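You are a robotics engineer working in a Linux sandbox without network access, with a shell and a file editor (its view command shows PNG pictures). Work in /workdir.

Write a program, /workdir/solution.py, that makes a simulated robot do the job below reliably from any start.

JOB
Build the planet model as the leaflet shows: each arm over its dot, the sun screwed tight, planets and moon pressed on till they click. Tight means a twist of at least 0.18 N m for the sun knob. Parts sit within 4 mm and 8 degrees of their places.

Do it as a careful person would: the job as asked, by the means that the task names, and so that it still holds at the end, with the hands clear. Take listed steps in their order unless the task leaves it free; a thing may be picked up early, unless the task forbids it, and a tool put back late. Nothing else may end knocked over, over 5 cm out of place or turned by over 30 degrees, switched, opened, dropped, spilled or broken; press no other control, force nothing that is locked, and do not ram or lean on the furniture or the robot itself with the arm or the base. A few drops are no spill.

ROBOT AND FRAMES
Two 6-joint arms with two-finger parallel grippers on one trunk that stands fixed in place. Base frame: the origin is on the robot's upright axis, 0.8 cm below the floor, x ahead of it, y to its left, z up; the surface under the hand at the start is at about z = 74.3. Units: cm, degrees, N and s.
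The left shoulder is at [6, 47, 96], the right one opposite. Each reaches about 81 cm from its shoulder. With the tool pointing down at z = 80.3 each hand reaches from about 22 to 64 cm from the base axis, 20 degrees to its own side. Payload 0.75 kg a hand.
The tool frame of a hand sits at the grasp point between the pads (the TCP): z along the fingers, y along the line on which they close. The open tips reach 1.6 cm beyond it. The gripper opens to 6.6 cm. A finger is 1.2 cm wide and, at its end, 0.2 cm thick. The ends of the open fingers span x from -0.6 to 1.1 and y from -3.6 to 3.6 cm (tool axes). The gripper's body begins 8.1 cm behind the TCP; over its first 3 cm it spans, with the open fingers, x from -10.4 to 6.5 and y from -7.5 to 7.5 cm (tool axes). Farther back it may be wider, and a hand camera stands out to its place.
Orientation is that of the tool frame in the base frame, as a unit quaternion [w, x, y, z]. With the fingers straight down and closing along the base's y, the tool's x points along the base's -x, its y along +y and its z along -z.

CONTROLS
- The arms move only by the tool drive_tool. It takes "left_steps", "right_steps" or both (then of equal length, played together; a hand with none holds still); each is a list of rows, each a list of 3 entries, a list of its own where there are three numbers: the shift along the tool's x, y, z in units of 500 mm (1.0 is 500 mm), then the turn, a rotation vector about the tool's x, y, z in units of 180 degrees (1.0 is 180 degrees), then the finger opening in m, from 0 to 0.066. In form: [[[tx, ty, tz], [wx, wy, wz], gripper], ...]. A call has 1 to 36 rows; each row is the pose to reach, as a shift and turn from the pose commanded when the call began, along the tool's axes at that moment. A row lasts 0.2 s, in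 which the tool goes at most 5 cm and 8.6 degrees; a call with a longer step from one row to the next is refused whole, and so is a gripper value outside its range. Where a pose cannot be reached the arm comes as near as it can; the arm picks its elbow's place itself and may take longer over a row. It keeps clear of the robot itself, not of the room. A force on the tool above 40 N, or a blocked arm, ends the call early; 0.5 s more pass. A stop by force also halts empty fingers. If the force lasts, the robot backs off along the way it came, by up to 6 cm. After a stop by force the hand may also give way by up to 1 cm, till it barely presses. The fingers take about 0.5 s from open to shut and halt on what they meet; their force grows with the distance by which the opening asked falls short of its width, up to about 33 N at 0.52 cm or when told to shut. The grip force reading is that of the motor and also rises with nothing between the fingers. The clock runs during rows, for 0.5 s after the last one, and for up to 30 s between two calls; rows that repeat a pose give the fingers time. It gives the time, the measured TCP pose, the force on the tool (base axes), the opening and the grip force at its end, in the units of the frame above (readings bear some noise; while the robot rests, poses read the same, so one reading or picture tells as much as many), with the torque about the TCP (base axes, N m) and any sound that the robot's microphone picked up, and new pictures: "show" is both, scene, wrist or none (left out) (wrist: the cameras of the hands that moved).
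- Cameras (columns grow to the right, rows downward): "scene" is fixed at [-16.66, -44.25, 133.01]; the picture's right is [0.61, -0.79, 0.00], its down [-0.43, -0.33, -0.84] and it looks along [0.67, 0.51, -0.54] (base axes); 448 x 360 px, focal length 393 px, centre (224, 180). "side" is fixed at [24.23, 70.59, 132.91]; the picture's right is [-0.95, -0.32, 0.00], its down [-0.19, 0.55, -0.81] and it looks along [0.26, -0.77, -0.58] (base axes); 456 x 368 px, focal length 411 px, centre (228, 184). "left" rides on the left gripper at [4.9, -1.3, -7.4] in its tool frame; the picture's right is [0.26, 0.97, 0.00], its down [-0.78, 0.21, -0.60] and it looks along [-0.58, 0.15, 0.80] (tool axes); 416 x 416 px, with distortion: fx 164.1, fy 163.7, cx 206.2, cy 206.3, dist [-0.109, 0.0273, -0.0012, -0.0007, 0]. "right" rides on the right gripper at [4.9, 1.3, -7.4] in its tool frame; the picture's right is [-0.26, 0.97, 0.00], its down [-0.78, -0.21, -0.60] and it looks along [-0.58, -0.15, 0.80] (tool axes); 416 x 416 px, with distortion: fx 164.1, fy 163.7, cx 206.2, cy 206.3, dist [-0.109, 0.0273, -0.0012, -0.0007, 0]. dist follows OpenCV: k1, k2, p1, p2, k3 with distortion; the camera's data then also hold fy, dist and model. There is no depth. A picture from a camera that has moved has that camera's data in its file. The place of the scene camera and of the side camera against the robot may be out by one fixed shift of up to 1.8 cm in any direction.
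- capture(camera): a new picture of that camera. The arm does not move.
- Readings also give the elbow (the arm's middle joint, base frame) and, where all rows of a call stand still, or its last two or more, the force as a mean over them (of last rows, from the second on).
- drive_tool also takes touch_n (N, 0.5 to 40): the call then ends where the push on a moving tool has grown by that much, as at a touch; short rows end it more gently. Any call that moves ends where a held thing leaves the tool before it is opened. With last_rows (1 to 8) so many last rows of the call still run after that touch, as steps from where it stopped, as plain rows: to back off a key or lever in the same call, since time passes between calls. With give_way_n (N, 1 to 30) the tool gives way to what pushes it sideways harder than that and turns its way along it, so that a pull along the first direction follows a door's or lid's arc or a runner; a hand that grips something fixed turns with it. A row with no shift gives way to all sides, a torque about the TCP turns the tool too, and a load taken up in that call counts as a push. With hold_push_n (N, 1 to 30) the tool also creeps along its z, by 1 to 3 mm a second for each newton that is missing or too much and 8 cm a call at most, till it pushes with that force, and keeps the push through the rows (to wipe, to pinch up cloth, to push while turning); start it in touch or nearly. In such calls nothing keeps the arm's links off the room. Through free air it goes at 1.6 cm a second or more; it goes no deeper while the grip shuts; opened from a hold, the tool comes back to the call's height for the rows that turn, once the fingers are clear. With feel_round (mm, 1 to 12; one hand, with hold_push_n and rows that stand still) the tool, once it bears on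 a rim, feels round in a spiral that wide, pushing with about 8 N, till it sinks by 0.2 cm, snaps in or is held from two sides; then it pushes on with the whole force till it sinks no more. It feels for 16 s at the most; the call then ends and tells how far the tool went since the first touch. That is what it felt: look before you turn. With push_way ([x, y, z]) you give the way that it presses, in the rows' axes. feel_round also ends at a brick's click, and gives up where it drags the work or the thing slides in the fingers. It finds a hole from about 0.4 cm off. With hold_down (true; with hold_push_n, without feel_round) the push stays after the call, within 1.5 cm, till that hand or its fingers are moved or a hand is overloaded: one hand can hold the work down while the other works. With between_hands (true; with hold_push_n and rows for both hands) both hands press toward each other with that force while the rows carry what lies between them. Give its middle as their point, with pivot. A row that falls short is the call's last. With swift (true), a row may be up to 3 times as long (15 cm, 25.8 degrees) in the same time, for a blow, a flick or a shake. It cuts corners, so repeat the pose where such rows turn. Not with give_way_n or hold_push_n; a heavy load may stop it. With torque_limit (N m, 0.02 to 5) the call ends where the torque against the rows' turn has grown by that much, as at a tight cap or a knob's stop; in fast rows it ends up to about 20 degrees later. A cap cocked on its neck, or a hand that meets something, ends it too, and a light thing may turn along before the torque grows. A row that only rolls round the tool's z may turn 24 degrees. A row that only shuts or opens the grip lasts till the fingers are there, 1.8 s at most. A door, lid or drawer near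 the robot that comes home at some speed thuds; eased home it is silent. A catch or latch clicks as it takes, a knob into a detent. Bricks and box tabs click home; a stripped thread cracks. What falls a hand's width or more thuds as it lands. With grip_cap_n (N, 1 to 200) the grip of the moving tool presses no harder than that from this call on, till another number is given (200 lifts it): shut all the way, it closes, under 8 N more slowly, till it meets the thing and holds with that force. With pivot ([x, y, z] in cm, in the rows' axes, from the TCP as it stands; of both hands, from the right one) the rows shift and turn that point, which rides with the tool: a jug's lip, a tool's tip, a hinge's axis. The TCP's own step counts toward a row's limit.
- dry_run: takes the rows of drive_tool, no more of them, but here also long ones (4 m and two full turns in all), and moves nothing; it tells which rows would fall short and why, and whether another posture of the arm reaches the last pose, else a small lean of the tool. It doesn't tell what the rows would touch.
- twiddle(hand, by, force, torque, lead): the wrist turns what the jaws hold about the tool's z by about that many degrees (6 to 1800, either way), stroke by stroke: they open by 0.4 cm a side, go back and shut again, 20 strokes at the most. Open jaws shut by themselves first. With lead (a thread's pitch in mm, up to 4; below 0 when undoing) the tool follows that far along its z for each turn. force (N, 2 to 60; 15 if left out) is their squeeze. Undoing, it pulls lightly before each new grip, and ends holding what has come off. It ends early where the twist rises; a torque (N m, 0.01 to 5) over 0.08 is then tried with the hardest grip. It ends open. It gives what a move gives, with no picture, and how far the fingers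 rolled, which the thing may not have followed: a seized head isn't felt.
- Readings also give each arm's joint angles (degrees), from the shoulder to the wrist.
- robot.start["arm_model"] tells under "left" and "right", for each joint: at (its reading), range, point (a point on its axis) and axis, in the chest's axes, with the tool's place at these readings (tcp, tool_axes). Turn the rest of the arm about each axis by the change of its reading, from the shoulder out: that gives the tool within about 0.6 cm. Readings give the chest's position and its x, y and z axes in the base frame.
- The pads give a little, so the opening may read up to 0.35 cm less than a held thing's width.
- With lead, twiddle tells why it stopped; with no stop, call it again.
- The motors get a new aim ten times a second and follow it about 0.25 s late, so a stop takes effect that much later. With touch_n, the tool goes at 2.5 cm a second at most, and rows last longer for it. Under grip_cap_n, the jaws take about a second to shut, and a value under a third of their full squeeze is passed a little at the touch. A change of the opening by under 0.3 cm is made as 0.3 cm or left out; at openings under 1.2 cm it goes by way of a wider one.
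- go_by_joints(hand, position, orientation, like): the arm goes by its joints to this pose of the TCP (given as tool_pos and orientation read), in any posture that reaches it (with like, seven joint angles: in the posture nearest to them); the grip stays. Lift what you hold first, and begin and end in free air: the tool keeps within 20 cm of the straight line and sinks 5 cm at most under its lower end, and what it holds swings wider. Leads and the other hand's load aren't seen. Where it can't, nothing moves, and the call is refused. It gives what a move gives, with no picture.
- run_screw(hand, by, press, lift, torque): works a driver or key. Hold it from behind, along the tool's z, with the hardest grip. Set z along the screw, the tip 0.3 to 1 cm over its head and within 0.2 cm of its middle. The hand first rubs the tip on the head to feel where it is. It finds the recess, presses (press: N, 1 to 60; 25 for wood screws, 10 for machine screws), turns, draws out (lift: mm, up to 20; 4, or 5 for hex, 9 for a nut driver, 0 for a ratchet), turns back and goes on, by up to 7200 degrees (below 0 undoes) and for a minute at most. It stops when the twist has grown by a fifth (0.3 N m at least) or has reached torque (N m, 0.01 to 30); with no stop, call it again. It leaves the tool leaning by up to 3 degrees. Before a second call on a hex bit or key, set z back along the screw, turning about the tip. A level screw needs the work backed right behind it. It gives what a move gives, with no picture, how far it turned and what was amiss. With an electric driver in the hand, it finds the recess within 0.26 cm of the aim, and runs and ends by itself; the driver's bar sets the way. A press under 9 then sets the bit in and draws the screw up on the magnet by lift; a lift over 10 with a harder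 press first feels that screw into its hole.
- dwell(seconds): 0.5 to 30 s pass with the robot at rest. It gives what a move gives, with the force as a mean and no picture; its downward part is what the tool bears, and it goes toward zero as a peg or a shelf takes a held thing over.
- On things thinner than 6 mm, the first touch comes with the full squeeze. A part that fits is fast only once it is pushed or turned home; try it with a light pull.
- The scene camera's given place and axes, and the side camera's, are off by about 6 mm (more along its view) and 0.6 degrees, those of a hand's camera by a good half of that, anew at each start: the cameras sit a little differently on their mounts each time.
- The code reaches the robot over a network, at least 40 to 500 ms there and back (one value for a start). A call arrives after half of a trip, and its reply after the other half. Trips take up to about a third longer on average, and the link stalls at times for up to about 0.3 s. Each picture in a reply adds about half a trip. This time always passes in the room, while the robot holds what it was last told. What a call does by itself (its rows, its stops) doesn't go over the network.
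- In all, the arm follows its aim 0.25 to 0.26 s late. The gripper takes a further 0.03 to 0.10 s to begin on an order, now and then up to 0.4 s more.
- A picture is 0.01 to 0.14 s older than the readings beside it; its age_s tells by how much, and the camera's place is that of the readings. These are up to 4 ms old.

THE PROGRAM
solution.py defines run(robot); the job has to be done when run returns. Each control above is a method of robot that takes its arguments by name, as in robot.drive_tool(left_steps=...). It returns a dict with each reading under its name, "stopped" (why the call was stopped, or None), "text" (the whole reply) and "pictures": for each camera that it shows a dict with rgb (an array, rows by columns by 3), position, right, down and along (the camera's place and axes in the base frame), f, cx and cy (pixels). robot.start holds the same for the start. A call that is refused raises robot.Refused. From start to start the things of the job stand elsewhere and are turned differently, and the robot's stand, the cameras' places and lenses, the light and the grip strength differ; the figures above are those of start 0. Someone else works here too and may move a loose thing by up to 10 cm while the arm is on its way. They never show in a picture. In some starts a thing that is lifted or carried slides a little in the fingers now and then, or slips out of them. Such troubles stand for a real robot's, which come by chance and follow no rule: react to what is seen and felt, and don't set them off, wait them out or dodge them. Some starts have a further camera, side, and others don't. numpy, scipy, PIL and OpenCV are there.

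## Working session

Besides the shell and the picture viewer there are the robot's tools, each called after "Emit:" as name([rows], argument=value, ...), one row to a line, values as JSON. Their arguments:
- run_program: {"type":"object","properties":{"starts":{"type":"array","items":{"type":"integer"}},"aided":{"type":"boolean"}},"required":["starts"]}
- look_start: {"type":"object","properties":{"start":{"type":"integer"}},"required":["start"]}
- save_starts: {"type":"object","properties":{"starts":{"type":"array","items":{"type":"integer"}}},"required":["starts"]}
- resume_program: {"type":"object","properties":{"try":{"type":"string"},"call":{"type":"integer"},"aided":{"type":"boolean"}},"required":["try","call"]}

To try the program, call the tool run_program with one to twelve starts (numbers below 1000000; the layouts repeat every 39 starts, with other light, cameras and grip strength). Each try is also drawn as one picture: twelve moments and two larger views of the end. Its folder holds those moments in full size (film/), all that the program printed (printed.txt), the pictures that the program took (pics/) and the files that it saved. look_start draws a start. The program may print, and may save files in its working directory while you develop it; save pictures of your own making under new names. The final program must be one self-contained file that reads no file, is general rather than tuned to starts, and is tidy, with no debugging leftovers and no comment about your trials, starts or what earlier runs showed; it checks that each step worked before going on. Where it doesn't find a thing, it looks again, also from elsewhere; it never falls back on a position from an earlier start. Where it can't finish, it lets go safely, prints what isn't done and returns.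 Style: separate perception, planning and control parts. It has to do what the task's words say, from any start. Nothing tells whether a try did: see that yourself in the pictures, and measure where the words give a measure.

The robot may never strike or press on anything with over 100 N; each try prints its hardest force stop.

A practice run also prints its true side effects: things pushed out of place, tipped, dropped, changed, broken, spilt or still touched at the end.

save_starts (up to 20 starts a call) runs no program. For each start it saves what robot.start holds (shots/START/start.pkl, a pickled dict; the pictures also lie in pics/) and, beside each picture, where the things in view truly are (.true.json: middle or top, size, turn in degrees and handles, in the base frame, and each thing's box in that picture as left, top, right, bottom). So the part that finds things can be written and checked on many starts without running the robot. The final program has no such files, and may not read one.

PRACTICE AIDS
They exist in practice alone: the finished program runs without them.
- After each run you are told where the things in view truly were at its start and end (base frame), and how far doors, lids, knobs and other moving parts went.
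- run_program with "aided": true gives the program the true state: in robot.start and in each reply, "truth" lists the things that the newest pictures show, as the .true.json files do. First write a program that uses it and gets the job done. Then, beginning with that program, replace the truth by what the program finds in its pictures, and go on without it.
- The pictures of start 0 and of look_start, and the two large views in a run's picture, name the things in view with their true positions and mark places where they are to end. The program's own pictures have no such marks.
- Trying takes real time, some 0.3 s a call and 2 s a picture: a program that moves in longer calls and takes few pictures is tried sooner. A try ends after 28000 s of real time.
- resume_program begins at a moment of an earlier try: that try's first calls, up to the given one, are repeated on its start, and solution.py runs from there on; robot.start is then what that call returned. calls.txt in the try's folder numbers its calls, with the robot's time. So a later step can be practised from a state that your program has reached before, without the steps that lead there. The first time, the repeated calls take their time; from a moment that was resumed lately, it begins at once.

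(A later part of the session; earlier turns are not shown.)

```bash
cd /workdir && ls && wc src/*.py && cat src/g_hand.py src/h_watch.py
```

```text
__pycache__
bak
dev
mk.sh
pics
pr.sh
runs
shots
solution.py
src
start0
tmp
tools.py
    26    145    884 src/a_head.py
   148    644   5490 src/b_geom.py
   177   1187   8589 src/c_kit.py
   339   2135  16980 src/d_view.py
   326   2343  18179 src/e_find.py
   409   2839  23059 src/f_plan.py
   165    873   8461 src/g_hand.py
   139    813   7544 src/h_watch.py
   300   1487  14551 src/i_build.py
  2029  12466 103737 total

# ======================================================================================
# Control: one hand
# ======================================================================================

class Hand:
    """Drives one arm in joint space, making up for the sag and the friction of its joints."""

    FRICTION = np.array([0.2, 0.15, 0.2, 0.15, 0.12, 0.25])
    LOAD_FRICTION = np.array([0, 0.07, 0.05, 0, 0, 0])
    LEAST_STEP = np.array([0.035, 0.06, 0.08, 0.12, 0.1, 0.3])
    SAG = np.array([0, -0.16, -0.16, 0, 0, 0])
    COMPLIANCE = np.array([0.28, 0.28, 0.28, 1.0, 1.0, 2.0])

    def __init__(self, robot, side, stand):
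        self.robot, self.side = robot, side
        self.sign, self.clicked = 1 if side == "left" else -1, False
        self.linkage = Linkage(robot.start["arm_model"][side], np.round(robot.start["chest position"], 1))
        self.calibration = Calibration(self.linkage, stand)
        self.read(robot.start)
        self.command, self.opening = self.joints, self.width
        self.mount = inverse(self.linkage.forward(self.joints)) @ View(robot.start["pictures"][side]).pose
        self.slack = np.array([-self.FRICTION, self.FRICTION])
        self.home = self.linkage.solve(pose([34, self.sign * 42, 106], aim(180, 0)))
        self.in_step, self.load, self.hold = False, None, None

    def read(self, reply):
        def reading(name):
            return reply[f"{self.side}_{name}"]

        self.reply, self.width, self.force = reply, reading("width"), np.array(reading("wrist_force"))
        self.clicked |= any(sound in str(reply.get("heard")) for sound in ("snap", "click"))
        if reply.get("heard") or reply.get("stopped"): D('  !!', reply.get("heard"), reply.get("stopped")) #D
        rounded = np.delete(reading("joint angles"), 2) * self.linkage.signs
        pivots, axes, tool = self.linkage.chain(rounded)
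        slopes = np.radians(np.cross(axes, tool[:3, 3] - pivots))
        miss = reading("tool_pos") - tool[:3, 3]
        self.joints = rounded + slopes @ np.linalg.solve(slopes.T @ slopes + 0.06 * np.eye(3), miss)

    @property
    def tool(self):
        """The gripper's true pose on the mat."""
        return self.calibration.tool(self.joints)

    @property
    def gripping(self):
        """Whether the fingers stand as wide as the load is."""
        return self.load is not None and self.width > 1.7 * self.load.radius - 0.25

    def posture(self, tool):
        joints = self.calibration.joints(tool)
        if joints is None:
            raise Setback(f"a place is out of the {self.side} hand's reach")
        return joints

    def order(self, control, **arguments):
        """Make a call that moves this arm; a stop or a refusal is a setback."""
        try:
            self.read(getattr(self.robot, control)(**arguments))
        except self.robot.Refused as refusal:
            raise Setback(f"refused: {refusal}") from None
        short = any(words in self.reply["text"] for words in ("out of reach", "approached as far as"))
        if self.reply["stopped"] or short:
            self.command, self.in_step = self.joints, False
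            raise Setback(self.reply["stopped"] or f"the {self.side} arm fell short")

    def jump(self, joints):
        """Go to joints by an absolute order, after which the commanded pose is known."""
        goal = self.linkage.forward(joints)
        self.order("go_by_joints", hand=self.side, position=goal[:3, 3].tolist(),
                   orientation=np.roll(Rotation.from_matrix(goal[:3, :3]).as_quat(), 1).tolist(),
                   like=np.insert(joints * self.linkage.signs, 2, 0).tolist())
        self.command, self.in_step = joints, True

    def send(self, commands, **options):
        """Play joint commands, one a row."""
        commands = self.eased(commands)
        for first in range(0, len(commands), 36):
            batch = commands[first:first + 36]
            origin = inverse(self.linkage.forward(self.command))
            steps = [origin @ self.linkage.forward(command) for command in batch]
            rows = [[(step[:3, 3] / 50).tolist(), (turn_vector(step[:3, :3]) / 180).tolist(),
                     min(float(self.opening) / 100, 0.066)] for step in steps]
            self.order("drive_tool", **{f"{self.side}_steps": rows}, **options)
            self.command = batch[-1]

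    def idle_command(self, joints):
        """The command at which the joints rest here without straining against friction."""
        return joints + self.SAG * self.linkage.weight(joints) + self.slack.mean(0)

    def follow(self, path, pace=4.0, learn=0.25, push=(0, 0, 0), **options):
        """Run through a path of joint values, at most pace cm a row, exerting the force push.

        In free air, learn is the share of the final miss that is put down to friction.
        """
        points = [self.joints]
        for goal in path:
            start = points[-1]
            marks = [self.linkage.forward(joints) for joints in np.linspace(start, goal, 7)]
            steps = np.array([difference(b, a) for a, b in zip(marks, marks[1:])])
            rows = max(6 * length(steps[:, :3]).max() / pace, 0.82 * length(steps[:, 3:]).max(),
                       np.abs(goal - start).max() / 10)
            points += list(np.linspace(start, goal, int(rows) + 2)[1:])
        points = [joints + self.COMPLIANCE * self.linkage.torques(joints, push) for joints in points]
        rest, commands = self.joints, []
        for joints in points[1:]:
            ways = np.sign(joints - rest) * (np.abs(joints - rest) > self.LEAST_STEP)
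            rest = np.where(ways, joints, rest)
            friction = (self.slack[1] - self.slack[0]) / 2 + self.LOAD_FRICTION * np.abs(self.linkage.weight(rest))
            commands.append(self.idle_command(rest) + ways * np.maximum(friction, 0.01))
        self.send(commands, **options)
        self.slack = np.clip(self.slack + learn * np.clip(rest - self.joints, -0.7, 0.7) * [ways < 0, ways > 0], -2, 2)

    def glide(self, tool, pace=1.0, **manner):
        """Take the gripper to a pose on a straight line."""
        start = self.tool
        step = difference(tool, start)
        shares = np.linspace(0, 1, int(max(length(step[:3]) / pace, length(step[3:]) / 4)) + 2)[1:]
        path = [self.posture(nudged(start, share * step)) for share in shares]
        if np.abs(np.diff([self.joints] + path, axis=0)).max() > 60:
            raise Setback(f"the {self.side} hand cannot go straight there")
        self.follow(path, 1.2 * pace, **manner)

    def settle(self, tool, tolerance=0.07, tries=6):
        """Glide to a pose through free air, and correct what friction leaves over."""
        for _ in range(tries):
            miss = difference(tool, self.tool)
            if length(miss * [1, 1, 0.3, 0.03, 0.03, 0.03]) < tolerance:
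                break
            self.glide(tool)

    def dipped(self, joints, depth):
        """The joints after the shoulder alone has lowered the gripper, which it does very straight."""
        return joints + [0, np.degrees(depth / self.linkage.torques(joints, -100 * Z)[1]), 0, 0, 0, 0]

    def dip(self, depth):
        self.follow([self.dipped(self.joints, depth)], learn=0)

    def bear_down(self, force):
        """Press straight down: the shoulder drives, while the other joints are braced and stay stuck."""
        start = self.idle_command(self.dipped(self.joints, 0.6))
        self.send(np.linspace(start, start + self.COMPLIANCE * self.linkage.torques(self.joints, -force * Z), 5)[1:])

    def eased(self, commands):
        """The commands, with rows put in where a step would be too long for one row."""
        result = [self.command]
        for command in commands:
            step = difference(self.linkage.forward(command), self.linkage.forward(result[-1]))
            rows = int(max(length(step[:3]) / 4.5, length(step[3:]) / 7.5)) + 1
            result += list(np.linspace(result[-1], command, rows + 1)[1:])
        return result[1:]

    def set_opening(self, opening, **options):
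        """Let the joints rest, then move the fingers."""
        self.send([self.idle_command(self.joints)])
        self.opening = opening
        self.send([self.command] * 2, **options)

    def remount(self, mount):
        self.calibration.reseat(self.mount, mount)
        self.mount = mount

    def picture(self):
        return View(self.robot.capture(camera=self.side)["pictures"][self.side])



# ======================================================================================
# Control: looking round
# ======================================================================================

class Surveyor:
    """Takes the hands' cameras about and keeps the scene up to date."""

    # Places of the left hand from the dial's middle, with heading and lean; the right mirrors them.
    TOUR = [((-10, 6, 20), 100, -10), ((-6, 12, 24), 180, 0), ((0, 18, 19), 70, -10), ((-10, 20, 18), 225, 0),
            ((-8, 24, 20), 180, 0), ((-4, 26, 20), 135, 0), ((0, 30, 19), 90, 0), ((3, 30, 18), 270, 0),
            ((-19, 28, 22), 200, 0), ((-20, 10, 24), 130, 0), ((-18, 20, 22), 80, 0)]

    def __init__(self, robot):
        self.robot, self.scene = robot, Scene()
        self.hands = [Hand(robot, side, pose([-50, 0, -74.3])) for side in ("left", "right")]
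        self.planner = Planner(self.scene, self.hands)

    def look(self, hand):
        """A new picture; where it shows enough printed lines, they calibrate the arm."""
        view, dial = hand.picture(), self.scene.dial
        view.pose, spread = hand.calibration.predict(hand.joints, hand.mount)
        fix = locate(view, spread, None if dial.pose is None else dial.pose[:2, 3])
        view.located = fix is not None
        view.mask_gripper(view.pose @ inverse(hand.mount), hand.width)
        if view.located:
            hand.calibration.correct(hand.joints, hand.mount, view.pose, fix.information)
            self.scene.clutter = weeded(self.scene.clutter, view)
            if fix.centre is not None:
                yaw = find_dial_yaw(fix.centre, [view], 0 if dial.pose is None else bearing(dial.pose[:3, 0]))
                self.scene.move_dial(pose(np.r_[fix.centre, 0], turn(Z * yaw)))
        return view

    def tour(self, hand):
        """Pictures of the hand's half of the table, from above all that stands on it."""
        views = []
        for place, heading, lean in self.TOUR:
            middle = np.zeros(3) if self.scene.dial.pose is None else self.scene.dial.pose[:3, 3]
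            tool = pose(middle + np.multiply(place, [1, hand.sign, 1]), aim(heading * hand.sign, lean))
            while (joints := hand.calibration.joints(tool)) is None or joints[2] < 30:
                tool = shifted(tool, [-1, hand.sign, 0])
            hand.follow([joints])
            views.append(self.look(hand))
        hand.follow([hand.home])
        return views

    def survey(self):
        """Calibrate both hands and find the dial, the leaflet, the mat and the parts."""
        scene, views = self.scene, []
        for hand in self.hands:
            hand.jump(hand.home)
        for hand in self.hands:
            seen = self.tour(hand)
            mean = View(dict(self.robot.start["pictures"][hand.side], rgb=np.mean([v.rgb for v in seen], 0)))
            mean.pose = hand.mount
            hand.remount(fit_mount(mean, hand.width))
            for view in seen:
                view.mask_gripper(view.pose @ inverse(hand.mount), hand.width)
            views += [view for view in seen if view.located]
        if scene.dial.pose is None:
            raise Setback("the dial was not found")
        centre = scene.dial.pose[:2, 3]
        scene.move_dial(pose(np.r_[centre, 0], turn(Z * find_dial_yaw(centre, best_views(views, np.r_[centre, 0])))))
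        mosaic = Mosaic(views, centre + [-30, -44], centre + [36, 44])
        scene.leaflet.pose, scene.mat = find_leaflet(scene.leaflet, mosaic), find_mat(mosaic)
        for part, frame in find_parts(scene, mosaic, GROUNDS[:2]).items():
            part.pose = frame
        scene.clutter = find_clutter(scene, mosaic)
        for part in scene.parts:
            if part.pose is None:
                self.search(part)

    def views_of(self, point, elevations, nearest):
        """Pictures of a point from different sides, taken by the nearer hand."""
        hand = min(self.hands, key=lambda hand: length(apply(hand.calibration.base(), hand.linkage.shoulder) - point))
        views = []
        self.make_room(hand)
        for elevation in elevations:
            joints = self.planner.viewpoint(hand, point, (elevation, elevation - 12), nearest * 1.2 ** np.arange(5),
                                            [unit(point - view.position) for view in views])
            if joints is not None:
                self.travel(hand, joints, OPEN)
                views.append(self.look(hand))
        return views

    def inspect(self, part):
        """Look closely at how a part stands or lies; it is lost if it is not there."""
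        views = self.views_of(part.pose[:3, 3], [88, 55, 55, 55], 11.5)
        located = [view for view in views if view.located]
        trusted = located if len(located) > 1 else views
        frame = track(part, fit_any_way(part, part.pose, trusted), trusted, spread_of(0.3, 0.3, 0.01, 0.01))
        D('  inspect', part, frame is not None and (difference(frame, part.pose), frame[2, 3], tilt(frame)), [view.index for view in views], len(located), TR(part)) #D
        if frame is None:
            part.lose()
        else:
            part.pose = grounded(part, find_axis(part, frame, views) if part.round else frame)

    def search(self, part):
        """Look for a part where it last was, in its seat or on the table, then all over the table."""
        scene, seat, last = self.scene, self.scene.seat, part.last_place
        spots = [scene.dial.pose[:2, 3] + shift for shift in product((12, -12), (-30, 30, -11, 11))]
        if last is not None:
            spots = sorted(spots + [last[:2]], key=lambda spot: length(spot - last[:2]))
            if last[2] > POST_FOOT and length(seat(part)[:2, 3] - last[:2]) < 4:
                views = self.views_of(seat(part)[:3, 3], [60] * 3, 14)
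                part.pose = track(part, seat(part), views, spread_of(0.2, 0.3, 1, 3))
                part.fitted = part.pose is not None
                D('  on seat?', part.fitted and difference(part.pose, seat(part)), TR(part)) #D
        mirages = []
        while spots and part.pose is None:
            spot = spots.pop(0)
            views = [view for view in self.views_of(np.r_[spot, DIAL_TOP], [72] * 4, 16) if view.located]
            mosaic = Mosaic(views, spot - 17, spot + 17)
            while views and (found := find_parts(scene, mosaic, GROUNDS, mirages)):
                for missing, frame in found.items():
                    missing.pose = frame
                    D('  found', missing, frame[:3, 3], last, 'tilt %.0f' % tilt(frame), TR(missing), [view.index for view in views]) #D
                    self.inspect(missing)
                    if missing.pose is None:
                        mirages.append([*frame[:3, 3], 1])

    def make_room(self, hand):
        """Park the other hand."""
        for other in self.hands:
            if other is not hand and other.load is None and np.abs(other.joints - other.home)[:3].max() > 5:
                other.follow(self.planner.route(other, np.r_[other.home[:5], other.joints[5]]))

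    def travel(self, hand, joints, opening=None):
        """Take a hand to joints through free air, and its fingers to an opening on the way."""
        self.make_room(hand)
        path = self.planner.route(hand, joints, opening)
        if opening not in (None, hand.opening):
            hand.follow([path.pop(0)])
            hand.set_opening(opening)
        hand.follow(path)

    def reach(self, hand, tool, opening=None):
        self.travel(hand, hand.posture(tool), opening)
```

```bash
cd /workdir && cat src/i_build.py
```

```text
# ======================================================================================
# Control: building
# ======================================================================================

class Builder(Surveyor):
    """Carries out the leaflet's steps, one part after the other."""

    @staticmethod
    def follow_part(part, views, spread):
        """Bring a part's pose up to date from new pictures."""
        frame = track(part, part.pose, views, spread)
        if frame is None:
            part.lose()
            raise Setback(f"the {part} is not where it was")
        D('  fit', views[-1].index, views[-1].located, difference(frame, part.pose)) #D
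        part.pose = frame

    def pick(self, part, move):
        """Go down to a part, watching it all the way, grip it and lift it."""
        hand, views, rise = move.hand, [], self.planner.rise(part, move.source)
        part.pose = move.source
        self.reach(hand, shifted(part.pose @ move.grasp, Z * rise), part.span + JAW_ROOM)
        for height in (rise, 3.5, 1.2):
            hand.settle(shifted(part.pose @ move.grasp, Z * height), 0.2)
            views.append(self.look(hand))
            self.follow_part(part, views, spread_of(0.3, 0.03, 1.0 if part.kind == "arm" else 0.01, 3))
        hand.settle(part.pose @ move.grasp, 0.06)
        D('  at', difference(hand.tool, part.pose @ move.grasp), hand.force) #D
        hand.set_opening(0)
        D('  closed', hand.width, difference(hand.tool, part.pose @ move.grasp)) #D
        hand.load, hand.hold, hand.clicked = part, squared(part, inverse(hand.tool) @ part.pose), False
        hand.glide(shifted(hand.tool, Z * rise))
        self.check_hold(hand)

    def check_hold(self, hand):
        """See how the part lies in the fingers now, for it may have slid."""
        part, view = hand.load, self.look(hand)
        if not hand.gripping:
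            raise Setback(f"the {part} is not in the fingers")
        tool = view.pose @ inverse(hand.mount)
        part.pose = track_load(part, tool @ hand.hold, view)
        D('  hold', view.index, view.located, difference(part.pose, tool @ hand.hold), hand.width, TR(part)) #D
        hand.hold = inverse(tool) @ part.pose

    def release(self, hand, rise):
        """Open the fingers and take the hand straight up."""
        part = hand.load
        part.pose = hand.tool @ hand.hold
        hand.set_opening(part.span + JAW_ROOM)
        hand.load = None
        hand.glide(shifted(hand.tool, Z * rise))

    def set_down(self, part, move):
        """Put the held part down, so that it can be taken in another way."""
        hand = move.hand
        self.reach(hand, shifted(move.target, 6 * Z) @ inverse(hand.hold))
        for height in (5, 0.6):
            hand.settle(shifted(move.target, Z * height) @ inverse(hand.hold), 0.2)
            self.check_hold(hand)
        hand.glide(shifted(move.target, -0.25 * Z) @ inverse(hand.hold), 0.3, learn=0)
        self.release(hand, 6)
        part.pose[2, 3] = move.target[2, 3]
        self.look(hand) #D
        D('  put', TR(part)) #D

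    def thread(self, part, move):
        """Slide the held arm or collar down the post."""
        hand, dial = move.hand, self.scene.dial
        seat, bottom = inverse(dial.pose) @ move.target, move.target[2, 3] - part.foot

        def tool_at(height):
            return shifted(dial.pose @ seat, Z * (height - bottom)) @ inverse(hand.hold)

        self.reach(hand, tool_at(POST_TOP + 2))
        for height in (POST_TOP + 0.4, POST_TOP + 0.3, POST_TOP - 1.2):
            self.check_hold(hand)
            hand.settle(tool_at(height))
        for height in list(np.arange(POST_SHOULDER - 0.3, bottom + 0.5, -2.0)) + [bottom]:
            for force in (0, 3, 8, 14):
                hand.glide(tool_at(height), 0.4, learn=0, push=-force * Z)
                D('  down %.1f' % (height - bottom), force, difference(hand.tool @ hand.hold, tool_at(height) @ hand.hold), hand.force) #D
                if hand.tool[2, 3] - tool_at(height)[2, 3] < 0.8:
                    break
        hand.glide(tool_at(bottom), 0.4, learn=0, push=-7 * Z)
        D('  home', difference(hand.tool @ hand.hold, dial.pose @ seat), hand.force) #D
        miss = difference(hand.tool, tool_at(bottom))
        if length(miss[:2]) > 0.55 or not -0.55 < miss[2] < 0.8:
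            raise Setback(f"the {part} does not come to rest on the post")
        self.release(hand, POST_TOP + 2 - bottom)
        part.pose, part.fitted = dial.pose @ seat, True
        self.follow_part(part, [self.look(hand)], spread_of(0.1, 0.1, 1, 2))
        self.check_seat(part)
        D('  end', TR(part), TR(dial), dial.pose[:2, 3]) #D

    def check_seat(self, part):
        """Accept an arm or the collar that is seen on the post if it is well down and over its dot."""
        seat = self.scene.seat(part)
        miss = difference(part.pose, seat)
        part.fitted = part.fast = miss[2] < 0.6 and (part.kind == "collar" or abs(miss[5]) < 8)
        if part.fast:
            part.pose = seat

    def engage(self, hand, rest):
        """Lower the held part's socket over its pin, to the pose rest() at which it is borne."""
        def tool_at(height, offset=0):
            return shifted(rest(), Z * height + offset) @ inverse(hand.hold)

        def borne():
            D('  in', difference(hand.tool @ hand.hold, rest()), hand.force) #D
            miss = difference(hand.tool @ hand.hold, rest())
            return length(miss[:2]) < 0.33 and abs(miss[2]) < 0.24

        for offset in np.c_[[0, 0, 0.12, 0.12]] * spoke(self.planner.random.uniform(0, 360) + np.arange(4) * 180):
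            hand.settle(tool_at(1.1), 0.15)
            self.check_hold(hand)
            above = hand.dipped(hand.posture(tool_at(0.55, offset)), -0.35)
            hand.settle(hand.calibration.tool(above), 0.06, 16)
            D('  hover', difference(hand.tool @ hand.hold, rest())) #D
            hand.dip(difference(hand.tool, tool_at(0))[2])
            D('  dip', difference(hand.tool @ hand.hold, rest()), hand.force) #D
            hand.glide(tool_at(0.05, offset), learn=0, push=-3 * Z)
            if borne():
                hand.glide(tool_at(-0.1, offset), learn=0, push=-4 * Z)
            if borne() or hand.clicked:
                return
        raise Setback(f"the {hand.load} does not go over its pin")

    def start_screw(self, knob, move):
        """Set the held knob on the tip of the post."""
        hand, seat = move.hand, inverse(self.scene.dial.pose) @ move.target
        self.reach(hand, shifted(move.target, 3.5 * Z) @ inverse(hand.hold))
        self.engage(hand, lambda: shifted(self.scene.dial.pose @ seat, Z * THREAD_LENGTH))
        self.release(hand, 4)
        knob.fitted = True

    def tighten(self, knob):
        """Turn the knob clockwise, stroke by stroke, until the twist stops the hand.

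        It counts as tight only when a fresh, slow stroke is stopped at once.
        """
        dial, seat = self.scene.dial, self.scene.seat(knob)[:3, 3]
        knob.depth = 0.2
        hand, grasp, angles = self.planner.sweep(knob)

        def knob_at(angle):
            return pose(np.r_[dial.pose[:2, 3], knob.pose[2, 3]], turn(Z * angle))

        def circle_round(bearings, grip, **manner):
            hand.follow([hand.posture(knob_at(angle) @ grip) for angle in bearings], **manner)

        middle = len(angles) // 2
        self.reach(hand, shifted(knob_at(angles[middle]) @ grasp, 4 * Z), knob.span + JAW_ROOM)
        self.look(hand)
        hand.settle(knob_at(angles[middle]) @ grasp, 0.2)
        circle_round(angles[middle::-1], grasp)
        for turned in range(0, 10 * 360, angles[0] - angles[-1]):
            self.look(hand)
            hand.settle(knob_at(angles[0]) @ grasp, 0.12, 3)
            hand.set_opening(0)
            if hand.width < knob.radius:
                knob.lose()
                raise Setback(f"the {knob} is not on the post")
            grip = inverse(knob_at(angles[0])) @ hand.tool
            slow = np.linspace(angles[0], angles[4], 10)[1:]
            push = np.r_[np.clip(4 * (seat - dial.pose[:3, 3])[:2], -3, 3), -2.5]
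            for bearings in [angles[1:]] if turned else [slow, angles[5:]]:
                try:
                    circle_round(bearings, grip, learn=0, push=push, torque_limit=0.22)
                except Setback as stop:
                    D('  turned', turned, bearings is slow, hand.reply[hand.side + '_torque'], TR(knob), TR(dial)) #D
                    knob.fast = bearings is slow and "torque" in str(stop)
                    hand.set_opening(knob.span + JAW_ROOM)
                    return self.recover()
            knob.pose[2, 3] = max(knob.pose[2, 3] - SCREW_PITCH * (angles[0] - angles[-1]) / 360, seat[2])
            hand.set_opening(knob.span + JAW_ROOM)
            circle_round(angles[-2::-1], grasp)
        raise Setback(f"the {knob} does not get tight")

    def set_on_pin(self, ball, move):
        """Find the held ball's pin and leave the ball on it."""
        hand, scene, views = move.hand, self.scene, []
        above = shifted(move.target, 4.5 * Z) @ inverse(hand.hold)
        for tool in self.planner.peeks(hand, above, move.target[:3, 3] - Z * ball.foot):
            self.reach(hand, tool)
            views.append(self.look(hand))
        pin = find_pin(scene.arm_of(ball).pose, scene.pin_offset(ball), views)
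        if pin is None:
            raise Setback(f"the pin for the {ball} is not to be seen")
        seat = pose(pin[:3, 3] + Z * ball.foot, move.target[:3, :3])
        hand.glide(above)
        self.engage(hand, lambda: shifted(seat, Z * CLICK_TRAVEL))
        self.release(hand, 4)
        ball.pose, ball.fitted, ball.fast = seat, True, hand.clicked

    def press(self, ball):
        """Press straight down on the ball with the shut fingertips, harder each time, till it clicks."""
        hand, tool = self.planner.touch(ball)
        touch, hand.clicked = inverse(ball.pose) @ tool, False
        self.reach(hand, shifted(tool, 3 * Z), ball.span + JAW_ROOM)
        self.follow_part(ball, [self.look(hand)], spread_of(0.1, 0.03, 0.01, 0.01))
        hand.set_opening(0)
        try:
            for force in (13, 17, 21, 25):
                hand.settle(shifted(ball.pose @ touch, 0.7 * Z), 0.1)
                hand.dip(difference(hand.tool, ball.pose @ touch)[2] - 0.1)
                for share in (0.2, 1):
                    hand.bear_down(share * force)
                    D('  push %.0f' % (share * force), difference(hand.tool, ball.pose @ touch), hand.force, hand.width) #D
                    if length(difference(hand.tool, ball.pose @ touch)[:3]) > 0.8 and not hand.clicked:
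                        ball.lose()
                        raise Setback(f"the fingertips do not meet the {ball}")
                hand.dip(-0.8)
                if hand.clicked:
                    return hand.glide(shifted(hand.tool, 3.5 * Z))
            raise Setback(f"the {ball} does not click")
        finally:
            ball.fast = hand.clicked

    def recover(self):
        """After a setback, take note of what was dropped and bring the hands clear."""
        if not all(hand.in_step for hand in self.hands):
            for hand in self.hands:  # A stop sets the commanded poses of both arms to the measured ones.
                hand.command, hand.in_step = hand.joints, False
        for hand in self.hands:
            if hand.load is not None and not hand.gripping:
                hand.load.pose = hand.tool @ hand.hold
                hand.load.lose()
                hand.load = None
            for _ in range(12):
                higher = hand.calibration.joints(shifted(hand.tool, 1.5 * Z))
                if hand.tool[2, 3] > POST_TOP + 6 or self.planner.strain(hand, higher) == np.inf:
                    break
                hand.follow([higher], learn=0)
            if not hand.in_step:
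                hand.jump(hand.idle_command(hand.joints))

    def advance(self, part):
        """Take the next step that a part needs."""
        loose = part.pose is not None and not part.fitted and all(hand.load is None for hand in self.hands)
        if loose and (part.kind != "arm" or tilt(part.pose) > LEVEL):
            self.inspect(part)
        if part.pose is None:
            self.search(part)
        if part.pose is None:
            raise Blocked(f"the {part} is nowhere to be seen")
        if part.fitted:
            return {"knob": self.tighten, "ball": self.press}.get(part.kind, self.check_seat)(part)
        move, final = self.planner.next_move(part)
        D(part, move.hand.side, 'lean %.0f yb %.0f cost %.1f' % (np.degrees(np.arcsin(move.grasp[2, 0])), bearing(move.grasp[:, 1]), move.cost), final, move.hand.reply['clock']) #D
        if move.hand.load is None:
            self.pick(part, move)
        steps = {"arm": self.thread, "collar": self.thread, "knob": self.start_screw, "ball": self.set_on_pin}
        return (steps[part.kind] if final else self.set_down)(part, move)

    def fit(self, part):
        """Bring a part to its seat and make it fast, trying again after setbacks."""
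        troubled = False
        for _ in range(20):
            try:
                if troubled:
                    self.recover()
                troubled = False
                if part.fast:
                    return
                self.advance(part)
            except Blocked:
                raise
            except Setback as setback:
                print(f"Setback: {setback}")
                SAVE(self, f'{part.name}{part.kind}{_}') #D
                troubled = True
        raise Blocked(f"the {part} could not be fitted")

    def build(self):
        self.survey()
        for part in self.scene.parts:
            SAVE(self, part.name + part.kind) #D
            self.fit(part)

    def stand_clear(self):
        """Put down what is still held and park both hands."""
        self.recover()
        for hand in self.hands:
            if hand.load is not None:
                self.set_down(hand.load, self.planner.way_down(hand))
        for hand in self.hands:
            self.make_room(hand)


def run(robot):
    builder = Builder(robot)
    for stage in (builder.build, builder.stand_clear):
        try:
            stage()
        except Setback as setback:
            print(f"Stopped: {setback}")
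    undone = [str(part) for part in builder.scene.parts if not part.fast]
    print("Not done: " + ", ".join(undone) if undone else "The planet model is built.")
```

```bash
cd /workdir && cat src/f_plan.py
```

```text
# ======================================================================================
# Planning
# ======================================================================================

OPEN, PAD_MIDDLE, JAW_ROOM = 6.6, 0.37, 1.2
DECK = np.concatenate([beads([x, -56, z], [x, 56, z], 3.5) for x, z in ((15.5, 83), (15.5, 79), (10.5, 83))]
                      + [[[6, y, 94, 10] for y in (-47, 47)]])
SWEEP = np.array([1.1, 1.1, 0.8, 0.35, 0.35, 0.22])  # How far a degree of each joint may move the gripper.
GRIPPER_BODY = np.array([[[-2.7, -7.5, -9.8], [2.7, 7.5, -8.1]],
                         [[-3.5, -4.5, -21.0], [3.5, 4.5, -9.8]],
                         [[-11.2, -2.3, -14.0], [-6.0, 2.3, -9.5]],
                         [[-7.0, -2.3, -16.0], [-3.5, 2.3, -10.5]]])
GRIPPER_SPHERES = np.array([[0, 3.5, 0, 2], [0, -3.5, 0, 2], [0, 4.6, -4, 3], [0, -4.6, -4, 3],
                            [0, 4.5, -9, 4.2], [0, -4.5, -9, 4.2], [5.4, 0, -8.3, 3], [-8.4, 0, -12, 4.4],
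                            [0, 0, -13, 6], [0, 0, -19, 6]])


def aim(heading, lean):
    """The tool's rotation with the fingers leaning toward a bearing, the camera on top."""
    return turn(Z * heading) @ turn(Y * (180 - lean)) @ turn(Z * 180)


def squared(part, hold):
    """The part's pose in the tool's frame once the pads have shut on it."""
    rotation = hold[:3, :3]
    if not part.round:
        across = bearing(rotation[1])
        if part.kind == "arm" and abs(wrap(across, 60)) < 15:
            across -= wrap(across, 60)
        rotation = swing(rotation @ spoke(across), Y) @ rotation
    return pose(hold[:3, 3] * [1, 0, 1], rotation)


def box_gaps(points, boxes):
    """The distances of points from boxes (least and greatest corner)."""
    return length(np.maximum(np.maximum(boxes[:, 0] - points[:, None], points[:, None] - boxes[:, 1]), 0))


@lru_cache
def gripper_shape(width):
    """Boxes that hold the gripper, and its outermost corners with the room that each needs."""
    levels = [-8.1, -5.2, -4, -3, -2, -1.2, -0.5, 0.1, 0.6, 1.0, 1.3, 1.6]
    sections = np.array([[finger_corners(z, width, side) for z in levels] for side in (-1, 1)])
    slabs = np.concatenate([sections[:, 1:], sections[:, :-1]], 2).reshape(-1, 8, 3)
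    corners = [[*corner, 0.6] for box in GRIPPER_BODY for corner in product(*box.T)]
    corners += [[*corner, 0] for corner in sections.reshape(-1, 3)]
    return np.r_[GRIPPER_BODY, np.stack([slabs.min(1), slabs.max(1)], 1)], np.array(corners)


class Scene:
    """What is known of the table."""

    def __init__(self):
        self.parts, self.dial, self.leaflet = make_parts(), make_dial(), make_leaflet()
        self.mat = np.array([[-100, -100, -MAT_THICKNESS], [100, 100, 0]])
        self.clutter = np.zeros((0, 4))

    def obstacles(self, without=None):
        things = [thing for thing in self.parts + [self.dial, self.leaflet]
                  if thing.pose is not None and thing is not without]
        return np.concatenate([thing.spheres() for thing in things] + [self.clutter])

    def headroom(self, points):
        """How far points are from the table, the mat and the dial's plate."""
        beyond = np.c_[length(points[:, :2] - self.dial.pose[:2, 3]) - DIAL_RADIUS, points[:, 2] - DIAL_TOP]
        return np.min([points[:, 2] + MAT_THICKNESS, box_gaps(points, self.mat[None])[:, 0],
                       length(np.maximum(beyond, 0))], 0)

    def move_dial(self, frame):
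        """Take note of the dial's new pose; what is fitted goes with it."""
        for part in self.parts:
            if part.fitted:
                part.pose = frame @ inverse(self.dial.pose) @ part.pose
        self.dial.pose = frame

    def arm_of(self, ball):
        return self.parts[list(ARMS).index("earth" if ball.name == "moon" else ball.name)]

    def pin_offset(self, ball):
        """Where a ball's pin is on its arm."""
        arm = self.arm_of(ball)
        return np.array([ARMS[arm.name][1][ball.name == "moon"], 0, CUP_TOP - hub_height(arm.name)])

    def seat(self, part):
        """The part's pose in the finished model."""
        if part.kind == "arm":
            return spun(shifted(self.dial.pose, Z * hub_height(part.name)), ARMS[part.name][0])
        if part.kind == "ball":
            return self.arm_of(part).pose @ pose(self.pin_offset(part) + Z * part.foot)
        return shifted(self.dial.pose, Z * (POST_SHOULDER + COLLAR_HEIGHT * part.round + part.foot))


Move = namedtuple("Move", "cost hand grasp source target")


class Planner:
    """Chooses hands, grasps and ways. A grasp is the tool's pose in the part's frame."""

    def __init__(self, scene, hands):
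        self.scene, self.hands = scene, hands
        self.random, self.thorough = np.random.default_rng(0), False

    def surroundings(self, hand, without=None, parked=False):
        """Spheres over all that a hand must avoid: the things, the robot's deck, and the
        other arm where it is, or else parked."""
        base = hand.calibration.base()
        other, = (other for other in self.hands if other is not hand)
        joints = other.home if parked else other.joints
        pivots = apply(base, other.linkage.chain(joints)[0])
        return np.r_[placed(base, DECK), beads(pivots[2], pivots[3], 6.0),
                     placed(other.calibration.tool(joints), GRIPPER_SPHERES), self.scene.obstacles(without)]

    def clearance(self, hand, tool, width, spheres):
        """The gripper's least distance from the spheres; nearness to the table counts less."""
        boxes, corners = gripper_shape(round(width, 1))
        camera = apply(hand.mount, -Z)
        corners = placed(tool, np.r_[corners, [[*camera, 2.5]]])
        room = 6 * (self.scene.headroom(corners[:, :3]) - corners[:, 3]).min()
        if room < 0:
            return room
        local = apply(inverse(tool), spheres[:, :3])
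        near = box_gaps(local, np.array([[boxes[:, 0].min(0), boxes[:, 1].max(0)]]))[:, 0] < spheres[:, 3] + 3
        gaps = np.minimum(box_gaps(local[near], boxes).min(1), length(local[near] - camera) - 1.5) - spheres[near, 3]
        return gaps.min(initial=min(room, 3))

    @staticmethod
    def load_clearance(load, spheres, axes=3):
        """The least gap between two sets of spheres; with two axes, as seen from above."""
        near = spheres[length(spheres[:, :3] - load[0, :3]) < spheres[:, 3] + 20]
        return (cdist(load[:, :axes], near[:, :axes]) - load[:, 3:] - near[:, 3]).min(initial=3)

    @staticmethod
    def strain(hand, joints):
        """The cost of a posture; infinite near a joint's limit, a straight elbow or wrist."""
        if joints is None:
            return np.inf
        low, high = hand.linkage.limits.T
        margins = np.minimum(joints - np.maximum(low, [-110, -90, 20, -125, 6, -180]),
                             np.minimum(high, [110, 90, 160, 125, 180, 180]) - joints)
        return np.inf if margins.min() < 2 else np.square([3, 3, 3, 3, 5, 3] / margins).sum() + (34 / joints[2]) ** 5

    def descent_cost(self, hand, tool, widths, spheres, rise):
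        """The cost of going straight down to a pose and up again, with the fingers at these widths."""
        cost, room = 0.0, 3.0
        for height in (0, rise):
            cost += self.strain(hand, hand.calibration.joints(shifted(tool, Z * height)))
            if cost == np.inf:
                return cost
        for height, width in product([0, 0.6, *np.arange(1.5, rise + 1, 1.5)], widths):
            room = min(room, self.clearance(hand, shifted(tool, Z * height), width, spheres))
            if room < 0.15:
                return np.inf
        return cost + 0.6 / room

    def station_cost(self, hand, part, frame, grasp, spheres, rise):
        """The cost of taking a part from frame, or of leaving it there."""
        widths = [part.span + JAW_ROOM]
        if part.kind == "ball":
            widths, spheres = widths + [part.span], spheres + [0, 0, 0.25, 0]
        elif part.kind == "arm":
            spheres = np.r_[spheres, part.spheres(frame)[length(part.body[:, :3]) > HUB_FLAT]]
        return self.descent_cost(hand, frame @ grasp, widths, spheres, rise)

    @staticmethod
    def rise(part, frame):
        """How far a part has to go straight up to be free of the model or of its neighbours."""
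        return max(POST_TOP + part.foot + 2 - frame[2, 3], 4) if frame[2, 3] - part.foot > DIAL_TOP + 0.6 else 6

    @staticmethod
    def grasp_with(part, frame, rotation):
        """The grasp of a part at frame by a tool so turned, high enough to clear the ground."""
        pad = np.array([PAD_MIDDLE, 0, part.depth])
        tip_drop = ((pad - finger_corners(1.6, 0, 1)[::2]) @ rotation[2]).max()
        lift = max(tip_drop + 0.2 - part.rest_height(frame), 0)
        return inverse(frame) @ pose(frame[:3, 3] + Z * lift - rotation @ pad, rotation)

    def grasps(self, part, frame):
        """The grasps of a part, with their costs. Best is a lean that has the camera above
        the part, and a hub taken by its flats."""
        leans = range(-48, 46, 3) if self.thorough else (-45, -35, -25, -12, 0, 12, 22, 30, 35, 40)
        if part.round and tilt(frame) > LEVEL:
            headings = bearing(frame[:3, 2]) + np.arange(0, 360, 15 if self.thorough else 30)
        else:
            frame, headings = pose(), (-150, -60, -30, 0, 30, 60, 150, 180) if part.kind == "arm" else (0,)
        for heading, lean in product(headings, leans):
            cost = 3 * np.tanh(((lean - 32) / 25) ** 2) + 1.5 * (part.kind == "arm" and heading % 60 == 0)
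            yield cost, self.grasp_with(part, frame, aim(heading, lean))

    def variants(self, part, frame, grasp):
        """The poses that are the same as this one for a part that is round about its z,
        and that have the jaws about level and the fingers pointing down."""
        if part.kind == "arm":
            return [frame]
        frames = [spun(frame, angle) for angle in range(0, 360, 5 if self.thorough else 15)]
        return [frame for frame in frames if abs(frame[2] @ grasp[:, 1]) < 0.2 and frame[2] @ grasp[:, 2] < -0.5]

    def stations(self, hand, part, frames, grasp, spheres):
        costs = [self.station_cost(hand, part, frame, grasp, spheres, self.rise(part, frame)) for frame in frames]
        return [(cost, frame, hand.calibration.joints(frame @ grasp))
                for cost, frame in zip(costs, frames) if cost < np.inf]

    def holds(self, part, frame):
        """For each hand and grasp that can get at the part there: cost, hand, grasp, stations."""
        result = []
        for hand in self.hands:
            spheres = self.surroundings(hand, part, parked=True)
            for cost, grasp in self.grasps(part, frame):
                frames = [frame] if part.round and tilt(frame) > LEVEL else self.variants(part, frame, grasp)
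                stations = self.stations(hand, part, frames, grasp, spheres)
                result += [(cost, hand, grasp, stations)] * bool(stations)
        return result

    @staticmethod
    def present_hold(hand):
        return 0, hand, inverse(hand.hold), [(0, hand.load.pose, hand.joints)]

    def link(self, part, holds, frame):
        """The cheapest move from one of the holds to frame, or None."""
        moves, spheres = [], {hand: self.surroundings(hand, part, parked=True) for hand in self.hands}
        for cost, hand, grasp, stations in holds:
            ends = self.stations(hand, part, self.variants(part, frame, grasp), grasp, spheres[hand])
            moves += [Move(cost + a + b + np.square((p - q) / 250).sum(), hand, grasp, source, target)
                      for (a, source, p), (b, target, q) in product(stations, ends)]
        return min(moves, key=lambda move: move.cost, default=None)

    def free_places(self, part, slant, count):
        """Poses at which a part, tilted by slant, can be set down on the mat or the dial."""
        spheres, (low, high), centre = self.scene.obstacles(part), self.scene.mat, self.scene.dial.pose[:3, 3]
        for place in self.random.normal(centre - 5 * X, [11, 16, 0], (count, 3)):
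            on_dial = length(place - centre) < DIAL_RADIUS
            frame = pose(place, turn(Z * self.random.uniform(0, 360)) @ turn(Y * slant))
            frame = shifted(frame, Z * (part.rest_height(frame) + on_dial * DIAL_TOP))
            load = part.spheres(frame)
            if on_dial:
                borne = length(load[:, :2] - centre[:2]).max() < DIAL_RADIUS - 1.5 and not slant
            else:
                margin = 5 if part.round and tilt(part.pose) > LEVEL else 2
                borne = ((load[:, :2] > low[:2] + margin) & (load[:, :2] < high[:2] - margin)).all()
            if borne and self.load_clearance(load, spheres[spheres[:, 2] > 2 * on_dial - 1], 2) > 1:
                yield frame

    def tip_up(self, ball, angle, place):
        """The move that tips a toppled ball up by an angle where it lies, or None."""
        frame = place @ pose(rotation=turn(-Y * angle))
        frame = shifted(frame, Z * (ball.rest_height(frame) - ball.rest_height(place)))
        return self.link(ball, self.holds(ball, place), frame)

    def relays(self, part, holds, slant, onward):
        """A few moves to free places, each with its cost and that of the move onward from there."""
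        options = []
        for count, place in enumerate(self.free_places(part, slant, 2500)):
            first = self.link(part, holds, place)
            second = first and onward(place)
            if second:
                options.append((first.cost + second.cost, first))
            if count * len(options) > (30 if slant else 250) or count > (60 if slant else 400):
                break
        return options

    def ways(self, part):
        """The moves with which a part may go on, each with its cost and whether it ends at the seat.

        A part that is tilted is first stood up, a toppled ball by as many turns as it takes.
        One that is still held after a setback may have shifted, and is better gripped anew.
        """
        held = [self.present_hold(hand) for hand in self.hands if hand.load is part]
        seat, holds = self.scene.seat(part), held or self.holds(part, part.pose)
        tilted = tilt(part.pose) > LEVEL
        direct = None if tilted else self.link(part, holds, seat)
        options = [(direct.cost + (100 if held else -6), direct)] if direct else []
        endings = self.holds(part, seat) if holds and not (options and options[0][0] < 1) else []
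        if endings:
            options += self.relays(part, holds, 0, partial(self.link, part, endings))
            if tilted or self.thorough:
                options = options or self.relays(part, holds, 0, partial(self.link, part, holds))
            for slant, angle in ((72, 72), (115, 43)) if tilted and part.round else ():
                options = options or self.relays(part, holds, slant, partial(self.tip_up, part, angle))
        return [(cost, move, move is direct) for cost, move in options]

    def next_move(self, part):
        """The move that brings a part to its seat, or else on its way there, and which of the two it is."""
        for self.thorough in (False, True):
            options = self.ways(part)
            if options:
                return min(options, key=lambda option: option[0])[1:]
        raise Blocked(f"there is no way to bring the {part} to its seat")

    def way_down(self, hand):
        """A move that puts a hand's load down anywhere."""
        for slant in (0, 72):
            for place in self.free_places(hand.load, slant, 1000):
                if move := self.link(hand.load, [self.present_hold(hand)], place):
                    return move
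        raise Blocked(f"there is no place to put the {hand.load}")

    def sweep(self, knob):
        """The hand, the grasp and the bearings of the best clockwise stroke round the knob."""
        strokes = []
        for hand, lean in product(self.hands, (-55, -45, -32, -15, 0, 30, 50)):
            spheres, grasp = self.surroundings(hand, knob, parked=True), self.grasp_with(knob, pose(), aim(0, lean))
            angles, worth, roll = [], 0, None
            for angle in range(360, -360, -7):
                frame = pose(knob.pose[:3, 3], turn(Z * angle))
                cost = self.station_cost(hand, knob, frame, grasp, spheres, 0)
                last, roll = roll, hand.calibration.joints(frame @ grasp)[5] if cost < 4 else None
                if last is None or roll is None or abs(roll - last) > 20:
                    angles, worth = [], 0
                if roll is not None:
                    angles, worth = angles + [angle], worth + 2 - cost
                    strokes.append((worth, hand, grasp, angles))
                if worth < 0:
                    angles, worth = [], 0
        if not strokes:
            raise Blocked(f"no hand can turn the {knob}")
        return max(strokes, key=lambda stroke: stroke[0])[1:]

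    def touch(self, ball):
        """The best hand and pose to press on the top of a ball with the fingertips."""
        offers, top = [], ball.pose[:3, 3] + ball.radius * Z
        for hand in self.hands:
            spheres = self.surroundings(hand, ball, parked=True)
            for heading, lean in product(range(0, 360, 15), (-40, -25, 0, 25, 40)):
                rotation, tip = aim(heading, lean), [np.interp(-lean, (-25, 25), FINGER[-1, 1:3]), 0, FINGER[-1, 0]]
                tool = pose(top - rotation @ tip, rotation)
                cost = (self.descent_cost(hand, tool, [0], spheres, 4) + (lean / 25) ** 2 + self.random.uniform(0, 0.3)
                        + self.descent_cost(hand, shifted(tool, 3 * Z), [ball.span + JAW_ROOM], spheres, 0))
                offers.append((cost + length(difference(tool, hand.tool)) / 200, hand, tool))
        cost, hand, tool = min(offers, key=lambda offer: offer[0])
        if cost == np.inf:
            raise Blocked(f"no hand can press on the {ball}")
        return hand, tool

    def viewpoint(self, hand, point, elevations, distances, shun=()):
        """The joints of a free posture from which the hand's camera sees a point, as near as
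        may be, and not along the directions to shun; None if there is none."""
        spheres, offers = self.surroundings(hand), []
        screens = spheres[length(spheres[:, :3] - point) > 2.5]
        for heading, elevation, distance, glance in product(range(0, 360, 20), elevations, distances, (-8, 12, 36, 56)):
            rotation = aim(heading, glance + elevation - 90)
            sight = rotation @ unit(turn(-Y * glance)[:, 2] + 0.1 * hand.sign * Y)
            tool = pose(point - distance * sight - rotation @ hand.mount[:3, 3], rotation)
            joints = hand.calibration.joints(tool)
            cost = self.strain(hand, joints) + distance / 4 + sum(5 * max(sight @ way, 0) ** 2 for way in shun)
            if cost < np.inf and self.scene.headroom(tool[None, :3, 3])[0] > 3:
                offers.append((cost + np.abs(joints - hand.joints).sum() / 200, tool, joints, sight))
        for _, tool, joints, sight in sorted(offers, key=lambda offer: offer[0]):
            if (self.clearance(hand, tool, OPEN, spheres) > 1.5
                    and self.load_clearance(np.array(beads(point - 2 * sight, point - 14 * sight, 0.5)), screens) > 0):
                return joints
        return None

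    def peeks(self, hand, tool, point):
        """Two poses near tool from which the camera sees a point past the fingers and their load."""
        spheres, offers = self.surroundings(hand, hand.load), []
        for shift in product(np.arange(-4, 4.1), np.arange(-4, 4.1), [0]):
            near = shifted(tool, shift)
            eye = apply(near, hand.mount[:3, 3])
            sight = np.array(beads(point + 2 * unit(eye - point), eye, 0.6))
            if (self.strain(hand, hand.calibration.joints(near)) < np.inf
                    and box_gaps(apply(inverse(near), sight[:, :3]), gripper_shape(round(hand.width, 1))[0]).min() > 0.6
                    and self.load_clearance(sight, np.r_[spheres, hand.load.spheres(near @ hand.hold)]) > 0
                    and self.clearance(hand, near, hand.width, spheres) > 0.8):
                offers.append((length(shift), unit(eye - point), near))
        pairs = [(min(length(p - q), 0.35) - 0.03 * (a + b), [first, second])
                 for (a, p, first), (b, q, second) in product(offers, offers)]
        return max(pairs, key=lambda pair: pair[0], default=(0, [tool]))[1]

    def route(self, hand, goal, opening=None):
        """Joint waypoints that take a hand, with what it holds, to goal through free air.
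        At the first of them the fingers have room to change to a new opening."""
        spheres, opening = self.surroundings(hand, hand.load), opening or hand.width

        def room(joints, width=opening):
            tool = hand.calibration.tool(joints)
            gap = min(self.scene.headroom(tool[None, :3, 3])[0] - 2, self.clearance(hand, tool, width, spheres))
            if hand.load is None:
                return gap
            load = hand.load.spheres(tool @ hand.hold)
            return min(gap, self.load_clearance(load, spheres), (self.scene.headroom(load[:, :3]) - load[:, 3]).min())

        def free(path, margin, width=opening):
            return all(room(joints, width) >= margin for start, end in zip(path, path[1:])
                       for joints in np.linspace(start, end, int(np.abs(end - start) @ SWEEP / 1.5) + 2))

        def raised(joints, height):
            higher = hand.calibration.joints(shifted(hand.calibration.tool(joints), Z * height))
            return joints if self.strain(hand, higher) == np.inf or abs(higher[5] - joints[5]) > 90 else higher

        def exits(joints, width):
            """The roomy postures above this one that can be reached from it."""
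            tight, above = min(margin, room(joints, width) - 0.1), [raised(joints, z) for z in (0, 5, 10, 16)]
            return [higher for higher in above if free([joints, higher], tight, width)
                    and all(room(higher, between) >= margin for between in np.linspace(width, opening, 3))]

        margin = np.clip(0.8 * min(room(hand.joints, hand.width), room(goal)), 0.1, 1.8)
        ends = list(product(exits(hand.joints, hand.width), exits(goal, opening))) if room(goal) > -0.1 else []
        ends.sort(key=lambda pair: sum(hand.calibration.tool(joints)[2, 3] for joints in pair))
        for first, last in ends:
            if free([first, last], margin):
                return [first, last, goal]
        for _, (first, last) in zip(range(160), cycle(ends)):
            via = hand.home + self.random.normal(0, [15, 8, 8, 10, 15, 0])
            via[0] += self.random.uniform() * ((first[0] + last[0]) / 2 - via[0])
            path = [first, np.r_[via[:5], first[5]], np.r_[via[:5], last[5]], last]
            if free(path, margin):
                return path + [goal]
        raise Setback(f"no free way for the {hand.side} hand")
```

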